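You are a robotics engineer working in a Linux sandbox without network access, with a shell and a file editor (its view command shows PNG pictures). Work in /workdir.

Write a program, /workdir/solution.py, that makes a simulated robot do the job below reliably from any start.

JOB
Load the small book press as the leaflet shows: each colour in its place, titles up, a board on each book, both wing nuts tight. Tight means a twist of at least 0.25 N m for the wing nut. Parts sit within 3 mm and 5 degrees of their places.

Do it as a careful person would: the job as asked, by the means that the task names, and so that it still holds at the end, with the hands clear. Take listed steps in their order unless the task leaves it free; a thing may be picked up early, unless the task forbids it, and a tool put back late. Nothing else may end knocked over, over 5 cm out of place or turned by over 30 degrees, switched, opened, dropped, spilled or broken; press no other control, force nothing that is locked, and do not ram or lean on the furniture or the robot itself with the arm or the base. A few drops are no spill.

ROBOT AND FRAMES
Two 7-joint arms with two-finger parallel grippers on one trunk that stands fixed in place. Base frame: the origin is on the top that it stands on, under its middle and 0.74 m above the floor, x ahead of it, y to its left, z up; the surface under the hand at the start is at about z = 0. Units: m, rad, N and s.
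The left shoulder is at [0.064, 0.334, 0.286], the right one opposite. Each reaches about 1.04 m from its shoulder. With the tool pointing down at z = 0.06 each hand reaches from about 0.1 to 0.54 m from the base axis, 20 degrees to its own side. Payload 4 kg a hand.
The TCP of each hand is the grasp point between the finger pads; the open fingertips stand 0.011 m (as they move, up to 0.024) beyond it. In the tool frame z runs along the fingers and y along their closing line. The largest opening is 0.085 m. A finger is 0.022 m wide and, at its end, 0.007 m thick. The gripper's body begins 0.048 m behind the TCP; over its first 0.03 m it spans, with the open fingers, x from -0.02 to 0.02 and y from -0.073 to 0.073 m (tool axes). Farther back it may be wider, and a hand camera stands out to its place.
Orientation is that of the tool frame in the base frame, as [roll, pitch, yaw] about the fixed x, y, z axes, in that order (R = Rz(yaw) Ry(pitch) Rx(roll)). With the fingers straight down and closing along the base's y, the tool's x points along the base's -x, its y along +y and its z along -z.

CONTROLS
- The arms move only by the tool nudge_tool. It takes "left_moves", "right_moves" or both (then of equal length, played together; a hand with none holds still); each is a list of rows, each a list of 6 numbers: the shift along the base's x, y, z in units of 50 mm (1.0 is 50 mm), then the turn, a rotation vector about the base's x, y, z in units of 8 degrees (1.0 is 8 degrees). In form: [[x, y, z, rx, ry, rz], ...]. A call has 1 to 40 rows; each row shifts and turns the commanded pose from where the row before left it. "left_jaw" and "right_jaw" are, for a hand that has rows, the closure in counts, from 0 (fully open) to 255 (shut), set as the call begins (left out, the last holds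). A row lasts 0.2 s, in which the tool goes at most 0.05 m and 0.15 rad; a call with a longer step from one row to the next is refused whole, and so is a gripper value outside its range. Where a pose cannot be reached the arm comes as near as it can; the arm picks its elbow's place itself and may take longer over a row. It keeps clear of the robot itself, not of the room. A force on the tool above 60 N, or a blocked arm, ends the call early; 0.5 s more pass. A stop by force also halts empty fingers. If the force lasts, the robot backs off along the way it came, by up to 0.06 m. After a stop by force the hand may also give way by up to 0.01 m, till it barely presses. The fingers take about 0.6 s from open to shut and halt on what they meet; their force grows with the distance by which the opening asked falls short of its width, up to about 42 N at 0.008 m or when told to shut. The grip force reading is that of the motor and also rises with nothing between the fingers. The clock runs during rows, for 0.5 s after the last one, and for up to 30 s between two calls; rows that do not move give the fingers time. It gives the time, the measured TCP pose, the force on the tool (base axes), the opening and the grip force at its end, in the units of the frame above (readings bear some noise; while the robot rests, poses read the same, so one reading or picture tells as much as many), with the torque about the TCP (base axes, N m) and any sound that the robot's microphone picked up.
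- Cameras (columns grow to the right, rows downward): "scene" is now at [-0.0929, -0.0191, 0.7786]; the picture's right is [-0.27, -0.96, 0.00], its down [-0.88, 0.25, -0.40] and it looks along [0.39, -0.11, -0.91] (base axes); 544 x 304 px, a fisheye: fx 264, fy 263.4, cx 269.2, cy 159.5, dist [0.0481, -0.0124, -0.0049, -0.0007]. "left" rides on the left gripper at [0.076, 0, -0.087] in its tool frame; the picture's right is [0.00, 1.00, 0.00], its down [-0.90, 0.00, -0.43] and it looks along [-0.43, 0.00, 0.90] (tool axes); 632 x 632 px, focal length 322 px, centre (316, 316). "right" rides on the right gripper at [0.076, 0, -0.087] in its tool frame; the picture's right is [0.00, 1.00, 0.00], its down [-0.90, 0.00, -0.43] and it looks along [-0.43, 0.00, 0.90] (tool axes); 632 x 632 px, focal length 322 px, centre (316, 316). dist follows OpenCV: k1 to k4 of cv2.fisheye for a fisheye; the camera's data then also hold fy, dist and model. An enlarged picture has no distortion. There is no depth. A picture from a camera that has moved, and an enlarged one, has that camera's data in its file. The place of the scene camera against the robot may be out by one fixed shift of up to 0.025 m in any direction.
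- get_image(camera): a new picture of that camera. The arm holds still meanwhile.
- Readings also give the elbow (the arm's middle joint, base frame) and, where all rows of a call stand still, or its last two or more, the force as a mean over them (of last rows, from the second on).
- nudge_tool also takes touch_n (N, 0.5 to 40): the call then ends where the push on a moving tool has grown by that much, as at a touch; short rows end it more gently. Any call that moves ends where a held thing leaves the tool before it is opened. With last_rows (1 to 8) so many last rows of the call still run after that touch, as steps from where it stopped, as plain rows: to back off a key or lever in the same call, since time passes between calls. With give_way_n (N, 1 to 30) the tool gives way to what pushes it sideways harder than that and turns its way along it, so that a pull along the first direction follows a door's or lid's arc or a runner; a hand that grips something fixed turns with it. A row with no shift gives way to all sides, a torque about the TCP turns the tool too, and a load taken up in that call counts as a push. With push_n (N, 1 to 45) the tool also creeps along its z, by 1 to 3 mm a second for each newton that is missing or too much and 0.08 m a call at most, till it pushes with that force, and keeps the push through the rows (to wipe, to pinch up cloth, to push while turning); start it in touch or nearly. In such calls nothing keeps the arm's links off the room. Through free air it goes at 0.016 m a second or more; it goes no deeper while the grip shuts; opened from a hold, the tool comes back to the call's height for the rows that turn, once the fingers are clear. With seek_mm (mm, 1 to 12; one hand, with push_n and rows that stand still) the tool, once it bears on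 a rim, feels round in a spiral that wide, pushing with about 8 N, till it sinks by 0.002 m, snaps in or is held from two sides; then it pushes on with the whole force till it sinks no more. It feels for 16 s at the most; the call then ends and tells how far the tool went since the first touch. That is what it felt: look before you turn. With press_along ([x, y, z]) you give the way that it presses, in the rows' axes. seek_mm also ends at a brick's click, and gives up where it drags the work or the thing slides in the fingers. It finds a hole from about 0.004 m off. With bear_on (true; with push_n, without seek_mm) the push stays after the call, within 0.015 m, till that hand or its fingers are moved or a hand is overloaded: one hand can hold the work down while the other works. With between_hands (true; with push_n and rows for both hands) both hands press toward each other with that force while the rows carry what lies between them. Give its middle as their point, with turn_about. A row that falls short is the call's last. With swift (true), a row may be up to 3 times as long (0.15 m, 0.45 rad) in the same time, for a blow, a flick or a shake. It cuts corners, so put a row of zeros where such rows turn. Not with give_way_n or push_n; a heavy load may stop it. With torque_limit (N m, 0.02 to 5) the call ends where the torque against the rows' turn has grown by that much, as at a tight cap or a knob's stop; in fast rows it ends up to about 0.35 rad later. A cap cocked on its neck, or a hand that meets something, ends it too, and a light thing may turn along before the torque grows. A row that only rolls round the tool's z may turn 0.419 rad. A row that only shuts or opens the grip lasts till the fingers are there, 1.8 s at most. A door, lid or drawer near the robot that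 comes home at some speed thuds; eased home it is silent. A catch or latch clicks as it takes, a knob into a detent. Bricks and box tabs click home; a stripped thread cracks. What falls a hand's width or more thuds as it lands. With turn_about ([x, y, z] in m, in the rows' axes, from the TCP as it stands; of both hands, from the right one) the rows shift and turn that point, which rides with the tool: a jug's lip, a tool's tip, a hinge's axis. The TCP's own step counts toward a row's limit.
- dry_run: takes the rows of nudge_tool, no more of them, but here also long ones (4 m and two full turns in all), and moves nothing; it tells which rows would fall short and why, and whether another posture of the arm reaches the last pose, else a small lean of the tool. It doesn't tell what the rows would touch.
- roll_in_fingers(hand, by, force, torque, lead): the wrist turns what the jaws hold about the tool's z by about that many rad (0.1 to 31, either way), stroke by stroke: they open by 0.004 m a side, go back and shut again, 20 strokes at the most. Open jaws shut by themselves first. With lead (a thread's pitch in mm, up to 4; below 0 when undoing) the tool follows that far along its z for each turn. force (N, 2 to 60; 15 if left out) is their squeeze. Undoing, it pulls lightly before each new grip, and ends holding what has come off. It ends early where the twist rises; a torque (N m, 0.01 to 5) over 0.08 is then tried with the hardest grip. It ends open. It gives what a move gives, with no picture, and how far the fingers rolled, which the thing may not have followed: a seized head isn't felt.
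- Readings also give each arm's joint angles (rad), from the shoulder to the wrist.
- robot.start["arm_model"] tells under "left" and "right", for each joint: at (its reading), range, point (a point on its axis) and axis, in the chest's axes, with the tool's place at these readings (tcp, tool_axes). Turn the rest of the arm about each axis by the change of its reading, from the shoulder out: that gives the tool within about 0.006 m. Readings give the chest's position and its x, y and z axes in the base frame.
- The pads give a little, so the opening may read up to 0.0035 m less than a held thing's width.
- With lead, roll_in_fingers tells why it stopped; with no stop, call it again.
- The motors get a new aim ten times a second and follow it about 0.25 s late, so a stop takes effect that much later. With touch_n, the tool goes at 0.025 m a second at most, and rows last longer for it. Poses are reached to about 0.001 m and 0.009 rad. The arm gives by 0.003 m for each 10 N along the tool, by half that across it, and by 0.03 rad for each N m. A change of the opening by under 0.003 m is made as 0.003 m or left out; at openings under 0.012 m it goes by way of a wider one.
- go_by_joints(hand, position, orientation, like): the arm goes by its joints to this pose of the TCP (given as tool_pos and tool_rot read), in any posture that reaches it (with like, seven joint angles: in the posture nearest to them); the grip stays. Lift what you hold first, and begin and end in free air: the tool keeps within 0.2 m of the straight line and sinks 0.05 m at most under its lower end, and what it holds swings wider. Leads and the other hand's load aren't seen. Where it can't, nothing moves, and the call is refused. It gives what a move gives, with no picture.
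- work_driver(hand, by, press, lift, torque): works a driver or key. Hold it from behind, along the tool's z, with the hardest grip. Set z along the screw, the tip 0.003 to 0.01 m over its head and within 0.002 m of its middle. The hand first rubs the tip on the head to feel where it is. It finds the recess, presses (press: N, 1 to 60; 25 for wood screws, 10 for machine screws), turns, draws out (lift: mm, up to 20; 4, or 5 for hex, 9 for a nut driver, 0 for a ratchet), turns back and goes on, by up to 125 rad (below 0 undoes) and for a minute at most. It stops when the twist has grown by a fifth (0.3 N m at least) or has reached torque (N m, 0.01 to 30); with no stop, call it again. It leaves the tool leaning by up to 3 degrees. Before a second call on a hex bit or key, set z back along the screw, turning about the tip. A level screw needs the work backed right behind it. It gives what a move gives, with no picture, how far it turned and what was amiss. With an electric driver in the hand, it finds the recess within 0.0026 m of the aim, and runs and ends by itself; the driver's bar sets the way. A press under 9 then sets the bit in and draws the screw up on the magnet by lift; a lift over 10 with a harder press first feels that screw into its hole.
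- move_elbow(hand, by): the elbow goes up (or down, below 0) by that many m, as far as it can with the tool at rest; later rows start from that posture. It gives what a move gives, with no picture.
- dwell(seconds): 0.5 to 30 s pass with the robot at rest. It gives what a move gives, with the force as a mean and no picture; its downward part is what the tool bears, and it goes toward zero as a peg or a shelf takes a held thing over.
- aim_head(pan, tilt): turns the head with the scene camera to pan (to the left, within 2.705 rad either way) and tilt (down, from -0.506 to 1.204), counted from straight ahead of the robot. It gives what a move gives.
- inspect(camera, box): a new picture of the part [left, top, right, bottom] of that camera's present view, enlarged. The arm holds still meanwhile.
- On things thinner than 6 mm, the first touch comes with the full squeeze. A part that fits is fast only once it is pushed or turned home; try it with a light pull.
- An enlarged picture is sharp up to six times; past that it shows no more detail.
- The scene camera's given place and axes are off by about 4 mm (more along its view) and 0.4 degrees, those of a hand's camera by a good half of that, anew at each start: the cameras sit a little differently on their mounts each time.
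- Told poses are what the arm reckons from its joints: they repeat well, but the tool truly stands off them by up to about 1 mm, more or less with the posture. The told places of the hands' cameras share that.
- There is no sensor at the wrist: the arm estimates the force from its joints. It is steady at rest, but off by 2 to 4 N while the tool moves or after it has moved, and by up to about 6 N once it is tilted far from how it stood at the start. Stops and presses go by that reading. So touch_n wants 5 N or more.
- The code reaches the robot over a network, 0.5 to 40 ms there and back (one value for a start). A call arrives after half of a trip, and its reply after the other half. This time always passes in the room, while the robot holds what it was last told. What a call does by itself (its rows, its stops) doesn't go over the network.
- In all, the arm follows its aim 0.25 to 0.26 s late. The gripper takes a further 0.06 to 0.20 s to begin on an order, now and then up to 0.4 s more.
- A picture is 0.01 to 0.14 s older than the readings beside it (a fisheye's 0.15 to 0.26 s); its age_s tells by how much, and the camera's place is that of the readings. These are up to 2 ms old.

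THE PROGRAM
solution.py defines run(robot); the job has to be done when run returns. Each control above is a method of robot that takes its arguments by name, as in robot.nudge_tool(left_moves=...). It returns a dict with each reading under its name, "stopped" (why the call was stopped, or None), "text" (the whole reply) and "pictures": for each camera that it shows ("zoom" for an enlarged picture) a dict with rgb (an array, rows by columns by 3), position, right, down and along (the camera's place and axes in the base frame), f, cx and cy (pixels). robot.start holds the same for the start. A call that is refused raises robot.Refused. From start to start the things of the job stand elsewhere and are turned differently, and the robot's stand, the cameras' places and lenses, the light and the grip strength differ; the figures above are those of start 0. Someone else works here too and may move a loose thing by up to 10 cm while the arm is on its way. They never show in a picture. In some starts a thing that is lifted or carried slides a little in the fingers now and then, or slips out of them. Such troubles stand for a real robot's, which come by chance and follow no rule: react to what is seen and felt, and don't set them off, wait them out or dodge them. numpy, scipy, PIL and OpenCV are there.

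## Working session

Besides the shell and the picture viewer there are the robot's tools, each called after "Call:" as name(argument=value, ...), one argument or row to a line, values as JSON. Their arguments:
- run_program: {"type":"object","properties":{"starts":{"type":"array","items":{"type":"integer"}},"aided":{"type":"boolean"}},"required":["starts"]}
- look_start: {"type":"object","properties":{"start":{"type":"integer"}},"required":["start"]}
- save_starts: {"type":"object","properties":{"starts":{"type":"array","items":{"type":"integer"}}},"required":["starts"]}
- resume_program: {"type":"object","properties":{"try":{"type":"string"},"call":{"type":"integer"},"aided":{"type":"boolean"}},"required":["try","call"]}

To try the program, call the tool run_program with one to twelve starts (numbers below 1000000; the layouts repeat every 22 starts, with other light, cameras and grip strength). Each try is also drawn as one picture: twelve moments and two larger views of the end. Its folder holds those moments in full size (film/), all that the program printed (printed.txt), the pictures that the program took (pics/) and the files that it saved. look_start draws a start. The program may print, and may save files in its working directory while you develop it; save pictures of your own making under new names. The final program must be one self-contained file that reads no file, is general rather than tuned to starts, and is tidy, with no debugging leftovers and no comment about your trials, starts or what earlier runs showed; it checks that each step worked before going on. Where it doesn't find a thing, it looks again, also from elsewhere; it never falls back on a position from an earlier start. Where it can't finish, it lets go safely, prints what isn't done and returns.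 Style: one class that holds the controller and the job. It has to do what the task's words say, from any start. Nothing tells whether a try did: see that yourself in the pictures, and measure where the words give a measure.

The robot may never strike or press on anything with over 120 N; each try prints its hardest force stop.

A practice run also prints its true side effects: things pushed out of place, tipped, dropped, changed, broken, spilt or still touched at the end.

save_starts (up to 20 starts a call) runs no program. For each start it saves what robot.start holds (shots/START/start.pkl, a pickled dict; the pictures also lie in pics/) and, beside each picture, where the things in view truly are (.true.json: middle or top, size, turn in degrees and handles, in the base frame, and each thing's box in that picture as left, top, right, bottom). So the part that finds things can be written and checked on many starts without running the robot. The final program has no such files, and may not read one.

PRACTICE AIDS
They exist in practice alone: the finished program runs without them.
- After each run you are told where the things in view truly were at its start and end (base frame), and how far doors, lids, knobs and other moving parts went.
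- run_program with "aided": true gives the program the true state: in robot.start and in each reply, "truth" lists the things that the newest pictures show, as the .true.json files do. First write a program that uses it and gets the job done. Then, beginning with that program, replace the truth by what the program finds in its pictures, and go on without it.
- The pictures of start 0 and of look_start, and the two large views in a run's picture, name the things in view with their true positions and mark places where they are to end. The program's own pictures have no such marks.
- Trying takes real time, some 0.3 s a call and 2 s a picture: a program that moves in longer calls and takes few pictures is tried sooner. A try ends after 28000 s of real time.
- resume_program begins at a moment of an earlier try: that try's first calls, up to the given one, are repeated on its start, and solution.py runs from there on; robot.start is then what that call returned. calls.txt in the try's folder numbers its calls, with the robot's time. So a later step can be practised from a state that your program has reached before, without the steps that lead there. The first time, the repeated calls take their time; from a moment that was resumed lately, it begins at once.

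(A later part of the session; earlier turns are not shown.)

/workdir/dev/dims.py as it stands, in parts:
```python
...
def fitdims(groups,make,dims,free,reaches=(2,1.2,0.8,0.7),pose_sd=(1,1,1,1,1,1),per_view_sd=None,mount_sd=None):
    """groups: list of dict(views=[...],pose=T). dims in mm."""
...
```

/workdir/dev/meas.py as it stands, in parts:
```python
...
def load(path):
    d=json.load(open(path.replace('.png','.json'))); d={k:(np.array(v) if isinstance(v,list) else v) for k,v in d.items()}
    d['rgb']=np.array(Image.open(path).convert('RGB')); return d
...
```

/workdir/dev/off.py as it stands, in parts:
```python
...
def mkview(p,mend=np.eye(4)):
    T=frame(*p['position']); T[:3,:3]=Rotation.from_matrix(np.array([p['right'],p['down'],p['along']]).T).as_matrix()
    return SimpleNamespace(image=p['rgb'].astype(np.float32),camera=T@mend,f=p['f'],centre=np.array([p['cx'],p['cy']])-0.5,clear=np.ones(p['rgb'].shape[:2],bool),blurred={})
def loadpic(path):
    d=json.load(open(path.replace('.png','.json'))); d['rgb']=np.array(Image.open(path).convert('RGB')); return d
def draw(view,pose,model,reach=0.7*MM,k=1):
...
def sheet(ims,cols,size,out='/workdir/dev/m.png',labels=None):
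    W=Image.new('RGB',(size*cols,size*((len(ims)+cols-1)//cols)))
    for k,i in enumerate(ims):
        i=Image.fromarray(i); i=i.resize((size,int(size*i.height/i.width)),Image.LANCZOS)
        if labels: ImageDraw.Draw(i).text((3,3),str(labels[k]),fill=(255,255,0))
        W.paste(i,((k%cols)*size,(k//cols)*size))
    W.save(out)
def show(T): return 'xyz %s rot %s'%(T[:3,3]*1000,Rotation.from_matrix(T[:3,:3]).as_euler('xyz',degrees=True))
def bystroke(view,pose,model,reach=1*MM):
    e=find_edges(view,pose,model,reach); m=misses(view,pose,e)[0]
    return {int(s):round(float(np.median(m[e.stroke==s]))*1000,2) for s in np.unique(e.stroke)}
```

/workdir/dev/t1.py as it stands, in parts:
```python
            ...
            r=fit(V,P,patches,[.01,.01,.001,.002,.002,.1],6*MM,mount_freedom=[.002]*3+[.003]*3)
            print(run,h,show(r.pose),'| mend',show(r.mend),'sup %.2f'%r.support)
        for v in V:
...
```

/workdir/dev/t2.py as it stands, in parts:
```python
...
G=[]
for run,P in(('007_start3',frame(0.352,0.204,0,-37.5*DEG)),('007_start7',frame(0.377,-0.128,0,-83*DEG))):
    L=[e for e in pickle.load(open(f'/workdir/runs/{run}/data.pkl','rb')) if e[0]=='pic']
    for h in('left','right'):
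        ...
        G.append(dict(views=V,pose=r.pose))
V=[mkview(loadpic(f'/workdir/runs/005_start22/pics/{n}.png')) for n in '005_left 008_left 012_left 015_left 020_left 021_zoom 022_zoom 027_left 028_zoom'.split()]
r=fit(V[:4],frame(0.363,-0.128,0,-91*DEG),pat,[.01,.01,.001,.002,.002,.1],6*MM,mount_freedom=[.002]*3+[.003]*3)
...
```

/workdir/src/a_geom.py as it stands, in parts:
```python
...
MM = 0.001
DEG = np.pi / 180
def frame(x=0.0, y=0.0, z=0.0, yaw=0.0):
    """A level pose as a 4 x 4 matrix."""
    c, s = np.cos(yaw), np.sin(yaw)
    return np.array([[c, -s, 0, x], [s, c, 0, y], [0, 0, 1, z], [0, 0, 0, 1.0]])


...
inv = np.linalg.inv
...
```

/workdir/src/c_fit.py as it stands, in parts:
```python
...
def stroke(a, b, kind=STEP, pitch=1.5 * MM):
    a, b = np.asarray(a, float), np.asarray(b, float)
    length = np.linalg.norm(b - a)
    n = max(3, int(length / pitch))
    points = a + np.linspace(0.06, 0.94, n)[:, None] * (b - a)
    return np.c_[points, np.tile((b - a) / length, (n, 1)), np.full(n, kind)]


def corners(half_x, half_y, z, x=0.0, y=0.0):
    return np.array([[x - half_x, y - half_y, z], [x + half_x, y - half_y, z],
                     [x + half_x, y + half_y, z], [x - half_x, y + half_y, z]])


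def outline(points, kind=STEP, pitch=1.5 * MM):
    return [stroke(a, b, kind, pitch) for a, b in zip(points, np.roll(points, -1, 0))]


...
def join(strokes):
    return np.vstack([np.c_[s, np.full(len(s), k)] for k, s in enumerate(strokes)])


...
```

View /workdir/dev/m.png

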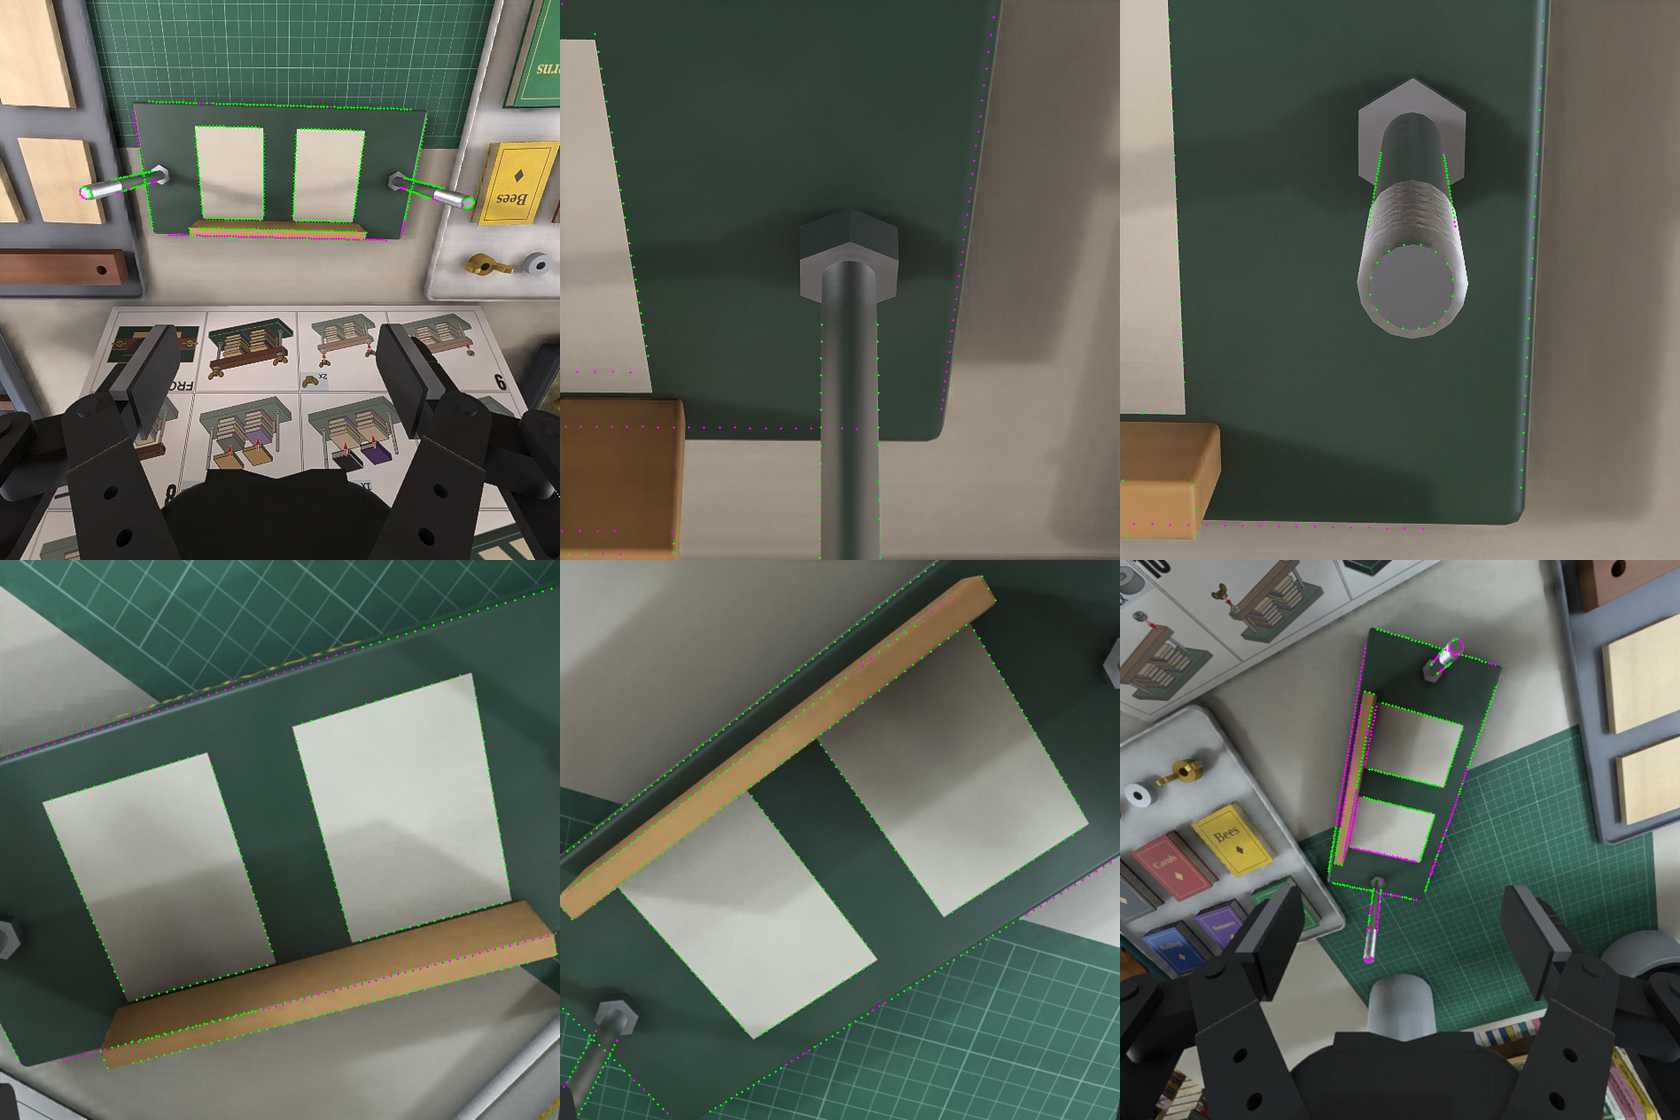

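```bash
cd /workdir/dev; cat > t3.py <<'EOF'
from dims import *
Z=0.0222
def patches(eye):
    s=[]
    for x in(-0.042,0.042):
        o=outline(corners(0.028,0.038,Z,x),LIGHT); 
        s+=[o[0],o[1],o[3]]+([o[2]] if eye[1]<0.03 else [])
    return join(s)
mends={};LL={}
for run,P in(('007_start3',frame(0.352,0.204,0,-38*DEG)),('007_start7',frame(0.377,-0.128,0,-83*DEG))):
    L=LL[run]=[e for e in pickle.load(open(f'/workdir/runs/{run}/data.pkl','rb')) if e[0]=='pic']
    for h in('left','right'):
        for sub in ([0,1,2,3,4],[0,1,2,3]):
            V=[mkview(e[3]) for e in L if e[1]==h and e[2]=='cal']; V=[V[i] for i in sub]
            r=fit(V,P,patches,[.01,.01,.001,.002,.002,.1],6*MM,mount_freedom=[.002]*3+[.003]*3)
            print(run,h,show(r.pose),'| mend',show(r.mend),'sup %.2f'%r.support)
        mends[run,h]=r.mend
        for v in V:
            q=fit([v],r.pose,patches,[.01,.01,.01,.1,.1,.1],1*MM)
            if h=='left':print('    ',show(inv(r.pose)@q.pose),'%.2f'%q.support,bystroke(v,q.pose,patches))
pickle.dump(mends,open('mends.pkl','wb'))
def views(run,tag): return [mkview(e[3],mends[run,e[1]]) for e in LL[run] if e[2]==tag]
def book(d,eye):
    d=SimpleNamespace(**{k:v*MM for k,v in d.items()})
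    return join(outline(corners(d.fx,d.fy,0.014,d.x,d.y),LINE)+outline(corners(d.hx,d.hy,0.0138),STEP))
D=dict(fx=21.5,fy=31.5,x=0,y=0,hx=26,hy=36)
G=[dict(views=[v],pose=P) for v,P in zip(views('007_start3','book')+views('007_start7','book'),[frame(.37,.47,.004,-88*DEG),frame(.37,.388,.004,-88*DEG),frame(.381,.148,.004,92*DEG),frame(.364,.072,.004,-86*DEG)])]
d=fitdims(G,book,D,['fx','fy','x','y'],reaches=(3,2,1.2,.8,.7),pose_sd=(3,3,3,5,5,50)); print(d)
for g in G: print(show(g['final']),bystroke(g['views'][0],g['final'],lambda e:book(d,e)))
ims=[draw(g['views'][0],g['final'],lambda e:book(d,e)) for g in G[:2]]
def collar(d,eye):
    d=SimpleNamespace(**{k:v*MM for k,v in d.items()}); a=np.arctan2(eye[1],eye[0])
    return join([arc(12*MM,9*MM),arc(d.r,9*MM),arc(12*MM,d.z,start=a-1,span=2,n=16)])
G=[dict(views=[v],pose=P) for v,P in zip(views('007_start3','collar')+views('007_start7','collar'),[frame(.45,.445,.004),frame(.442,.132,.004)])]
d=fitdims(G,collar,dict(r=4.5,z=0),['r','z'],reaches=(2,1.2,.8,.7),pose_sd=(3,3,3,5,5,1)); print(d)
for g in G: print(show(g['final']))
ims+=[draw(g['views'][0],g['final'],lambda e:collar(d,e)) for g in G[:1]]
def beam(d,eye):
    d=SimpleNamespace(**{k:v*MM for k,v in d.items()})
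    return join(outline(corners(118*MM,d.hy,18*MM))+[arc(d.r,18*MM,x=s*d.px,n=24) for s in(-1,1)])
G=[dict(views=[v],pose=P) for v,P in zip(views('007_start3','beam')+views('007_start7','beam'),[frame(.441,-.104,.004,-89*DEG),frame(.453,-.41,.004,-90*DEG)])]
d=fitdims(G,beam,dict(r=5,px=102,hy=17),['r','px','hy'],reaches=(2,1.2,.8,.7),pose_sd=(3,3,3,5,5,30)); print(d)
for g in G: print(show(g['final']))
def nut(d,eye):
    d=SimpleNamespace(**{k:v*MM for k,v in d.items()}); a=np.arctan2(eye[1],eye[0]); sg=np.sign(eye[1])
    s=[arc(d.R,d.h,start=0.6,span=np.pi-1.2,n=20),arc(d.R,d.h,start=np.pi+0.6,span=np.pi-1.2,n=20),arc(d.r,d.h,n=24),arc(d.R,0,start=a-0.9,span=1.8,n=16)]
    for k in(-1,1):
        pts=[(d.x0,d.z0),(d.x1,d.z1),(d.x2,d.z2),(d.x3,d.z3),(d.x4,d.z4),(d.x5,d.z5)]
        for i,(p,q) in enumerate(zip(pts,pts[1:])):
            s.append(stroke([k*p[0],sg*d.t,p[1]],[k*q[0],sg*d.t,q[1]],STEP,0.8*MM))
            if i in(2,3,4): s.append(stroke([k*p[0],-sg*d.t,p[1]],[k*q[0],-sg*d.t,q[1]],STEP,0.8*MM))
    return join(s)
D=dict(R=10.3,r=4.3,h=11.5,t=2.2,x0=10.3,z0=4,x1=18,z1=6.5,x2=22.6,z2=16,x3=19,z3=23.5,x4=13,z4=23,x5=7.5,z5=12)
G=[dict(views=[v],pose=P) for v,P in zip(views('007_start3','nut')+views('007_start7','nut'),[frame(.45,.385,.004,-90*DEG),frame(.444,.072,.004,-88*DEG)])]
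for n in('033_zoom','040_zoom'): G.append(dict(views=[mkview(loadpic(f'/workdir/runs/005_start22/pics/{n}.png'))],pose=frame(.4505,.084,.0045,-90*DEG)))
d=fitdims(G,nut,D,[k for k in D if k not in('x0','z5')],reaches=(2,1.2,.8,.7),pose_sd=(3,3,1,5,5,50)); print(d)
for g in G: print(show(g['final']))
ims+=[draw(g['views'][0],g['final'],lambda e:nut(d,e)) for g in G[1:]]
sheet(ims,3,500)
EOF
time python3 t3.py
```

```text
007_start3 left xyz [352.61 204.31   0.06] rot [  0.02   0.01 -37.36] | mend xyz [-1.08 -0.46  0.19] rot [0.18 0.01 0.02] sup 1.00
007_start3 left xyz [352.62 204.3    0.11] rot [  0.03   0.03 -37.38] | mend xyz [-1.27 -0.87  0.15] rot [0.09 0.05 0.04] sup 1.00
     xyz [0.02 0.15 0.09] rot [0.35 0.18 0.05] 1.00 {0: 0.0, 1: -0.1, 2: -0.01, 3: 0.01, 4: -0.02, 5: 0.0, 6: -0.21, 7: -0.02}
     xyz [ 0.08 -0.05  0.2 ] rot [ 0.04 -0.08 -0.  ] 1.00 {0: -0.03, 1: -0.25, 2: 0.01, 3: -0.03, 4: 0.02, 5: -0.01, 6: -0.05, 7: 0.02}
     xyz [-0.11 -0.06 -0.06] rot [-0.17 -0.13  0.06] 1.00 {0: -0.01, 1: -0.21, 2: -0.0, 3: 0.01, 4: -0.01, 5: -0.1}
     xyz [ 0.    0.01 -0.11] rot [-0.1   0.   -0.04] 1.00 {0: 0.01, 1: -0.07, 2: -0.01, 3: -0.01, 4: -0.0, 5: -0.2}
007_start3 right xyz [351.43 203.22  -0.64] rot [  0.03  -0.   -37.54] | mend xyz [ 0.85 -0.66 -3.36] rot [-0.13  0.26  0.11] sup 1.00
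007_start3 right xyz [351.43 203.22  -0.68] rot [  0.03   0.03 -37.51] | mend xyz [ 1.59 -0.03 -3.31] rot [0.01 0.12 0.04] sup 1.00
007_start7 left xyz [ 377.74 -128.09    0.35] rot [  0.02  -0.01 -83.1 ] | mend xyz [ 2.01 -0.3   0.98] rot [0.   0.13 0.04] sup 0.87
007_start7 left xyz [ 377.75 -128.09    0.33] rot [  0.02  -0.02 -83.12] | mend xyz [ 1.92 -0.21  1.  ] rot [0.03 0.15 0.05] sup 0.84
     xyz [0.04 0.17 0.05] rot [ 0.37  0.03 -0.  ] 1.00 {0: -0.01, 1: -0.16, 2: 0.0, 3: -0.01, 4: -0.0, 5: -0.01, 6: -0.12, 7: -0.0}
     xyz [ 0.11 -0.08  0.29] rot [ 0.04 -0.21  0.01] 1.00 {0: -0.03, 1: -0.23, 2: 0.01, 3: -0.03, 4: 0.01, 5: -0.01, 6: -0.04, 7: 0.01}
     xyz [-0.06  0.04  0.09] rot [ 0.05 -0.12  0.03] 1.00 {0: -0.0, 1: -0.17, 2: -0.0, 3: 0.01, 4: -0.01, 5: -0.1}
     xyz [-0.71  0.23  0.13] rot [0.15 0.24 0.01] 1.00 {0: 0.0, 1: -0.06, 2: -0.01, 3: -0.0, 4: -0.01, 5: -0.18}
007_start7 right xyz [ 377.19 -129.09   -0.05] rot [  0.01  -0.03 -82.62] | mend xyz [-1.35  0.49 -0.01] rot [ 0.05 -0.19 -0.07] sup 0.83
007_start7 right xyz [ 377.21 -129.07   -0.02] rot [  0.01  -0.03 -82.63] | mend xyz [-1.77  0.39 -0.  ] rot [ 0.02 -0.1  -0.03] sup 0.84
{'fx': 20.28, 'fy': 30.86, 'x': 1.46, 'y': -0.06, 'hx': 26, 'hy': 36}
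xyz [370.47 470.37   2.82] rot [ -0.21  -0.09 -87.85] {0: -0.02, 1: 0.02, 2: 0.05, 3: -0.01, 4: 0.0, 5: 0.0, 6: -0.14, 7: 0.02}
xyz [370.36 388.27   2.55] rot [ -0.13  -0.1  -87.84] {0: -0.01, 1: -0.01, 2: -0.01, 3: -0.01, 4: 0.01, 5: 0.01, 6: -0.0, 7: 0.0}
xyz [380.23 148.09   3.05] rot [-0.11  0.21 91.65] {0: 0.02, 1: 0.01, 2: -0.03, 3: 0.01, 4: -0.07, 5: 0.01, 6: 0.01, 7: -0.0}
xyz [363.42  72.18   3.04] rot [ -0.01  -0.13 -86.23] {0: -0.01, 1: -0.01, 2: -0.02, 3: -0.01, 4: -0.0, 5: 0.02, 6: 0.0, 7: 0.0}
{'r': 4.52, 'z': -0.16}
xyz [450.74 445.26   3.58] rot [-0.05 -0.02  0.  ]
xyz [441.27 132.31   3.9 ] rot [-0.02 -0.06  0.  ]
{'r': 4.83, 'px': 102.19, 'hy': 16.84}
xyz [ 440.73 -105.82    2.89] rot [  0.08   0.85 -89.22]
xyz [ 452.61 -411.68    3.26] rot [  0.03   0.43 -90.05]
{'R': 10.43, 'r': 4.3, 'h': 12.1, 't': 2.14, 'x0': 10.3, 'z0': 4.29, 'x1': 17.94, 'z1': 7.08, 'x2': 23.43, 'z2': 17.09, 'x3': 19.84, 'z3': 24.61, 'x4': 12.22, 'z4': 23.24, 'x5': 7.06, 'z5': 12}
xyz [450.92 385.35   4.17] rot [  0.22  -0.08 -89.83]
xyz [443.83  72.29   4.53] rot [  0.36   0.09 -88.28]
xyz [450.69  84.24   3.99] rot [  0.29  -0.33 -90.13]
xyz [451.59  84.01   4.25] rot [  0.43  -0.27 -90.44]
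real	0m7.128s
user	0m11.427s
sys	0m0.186s
```

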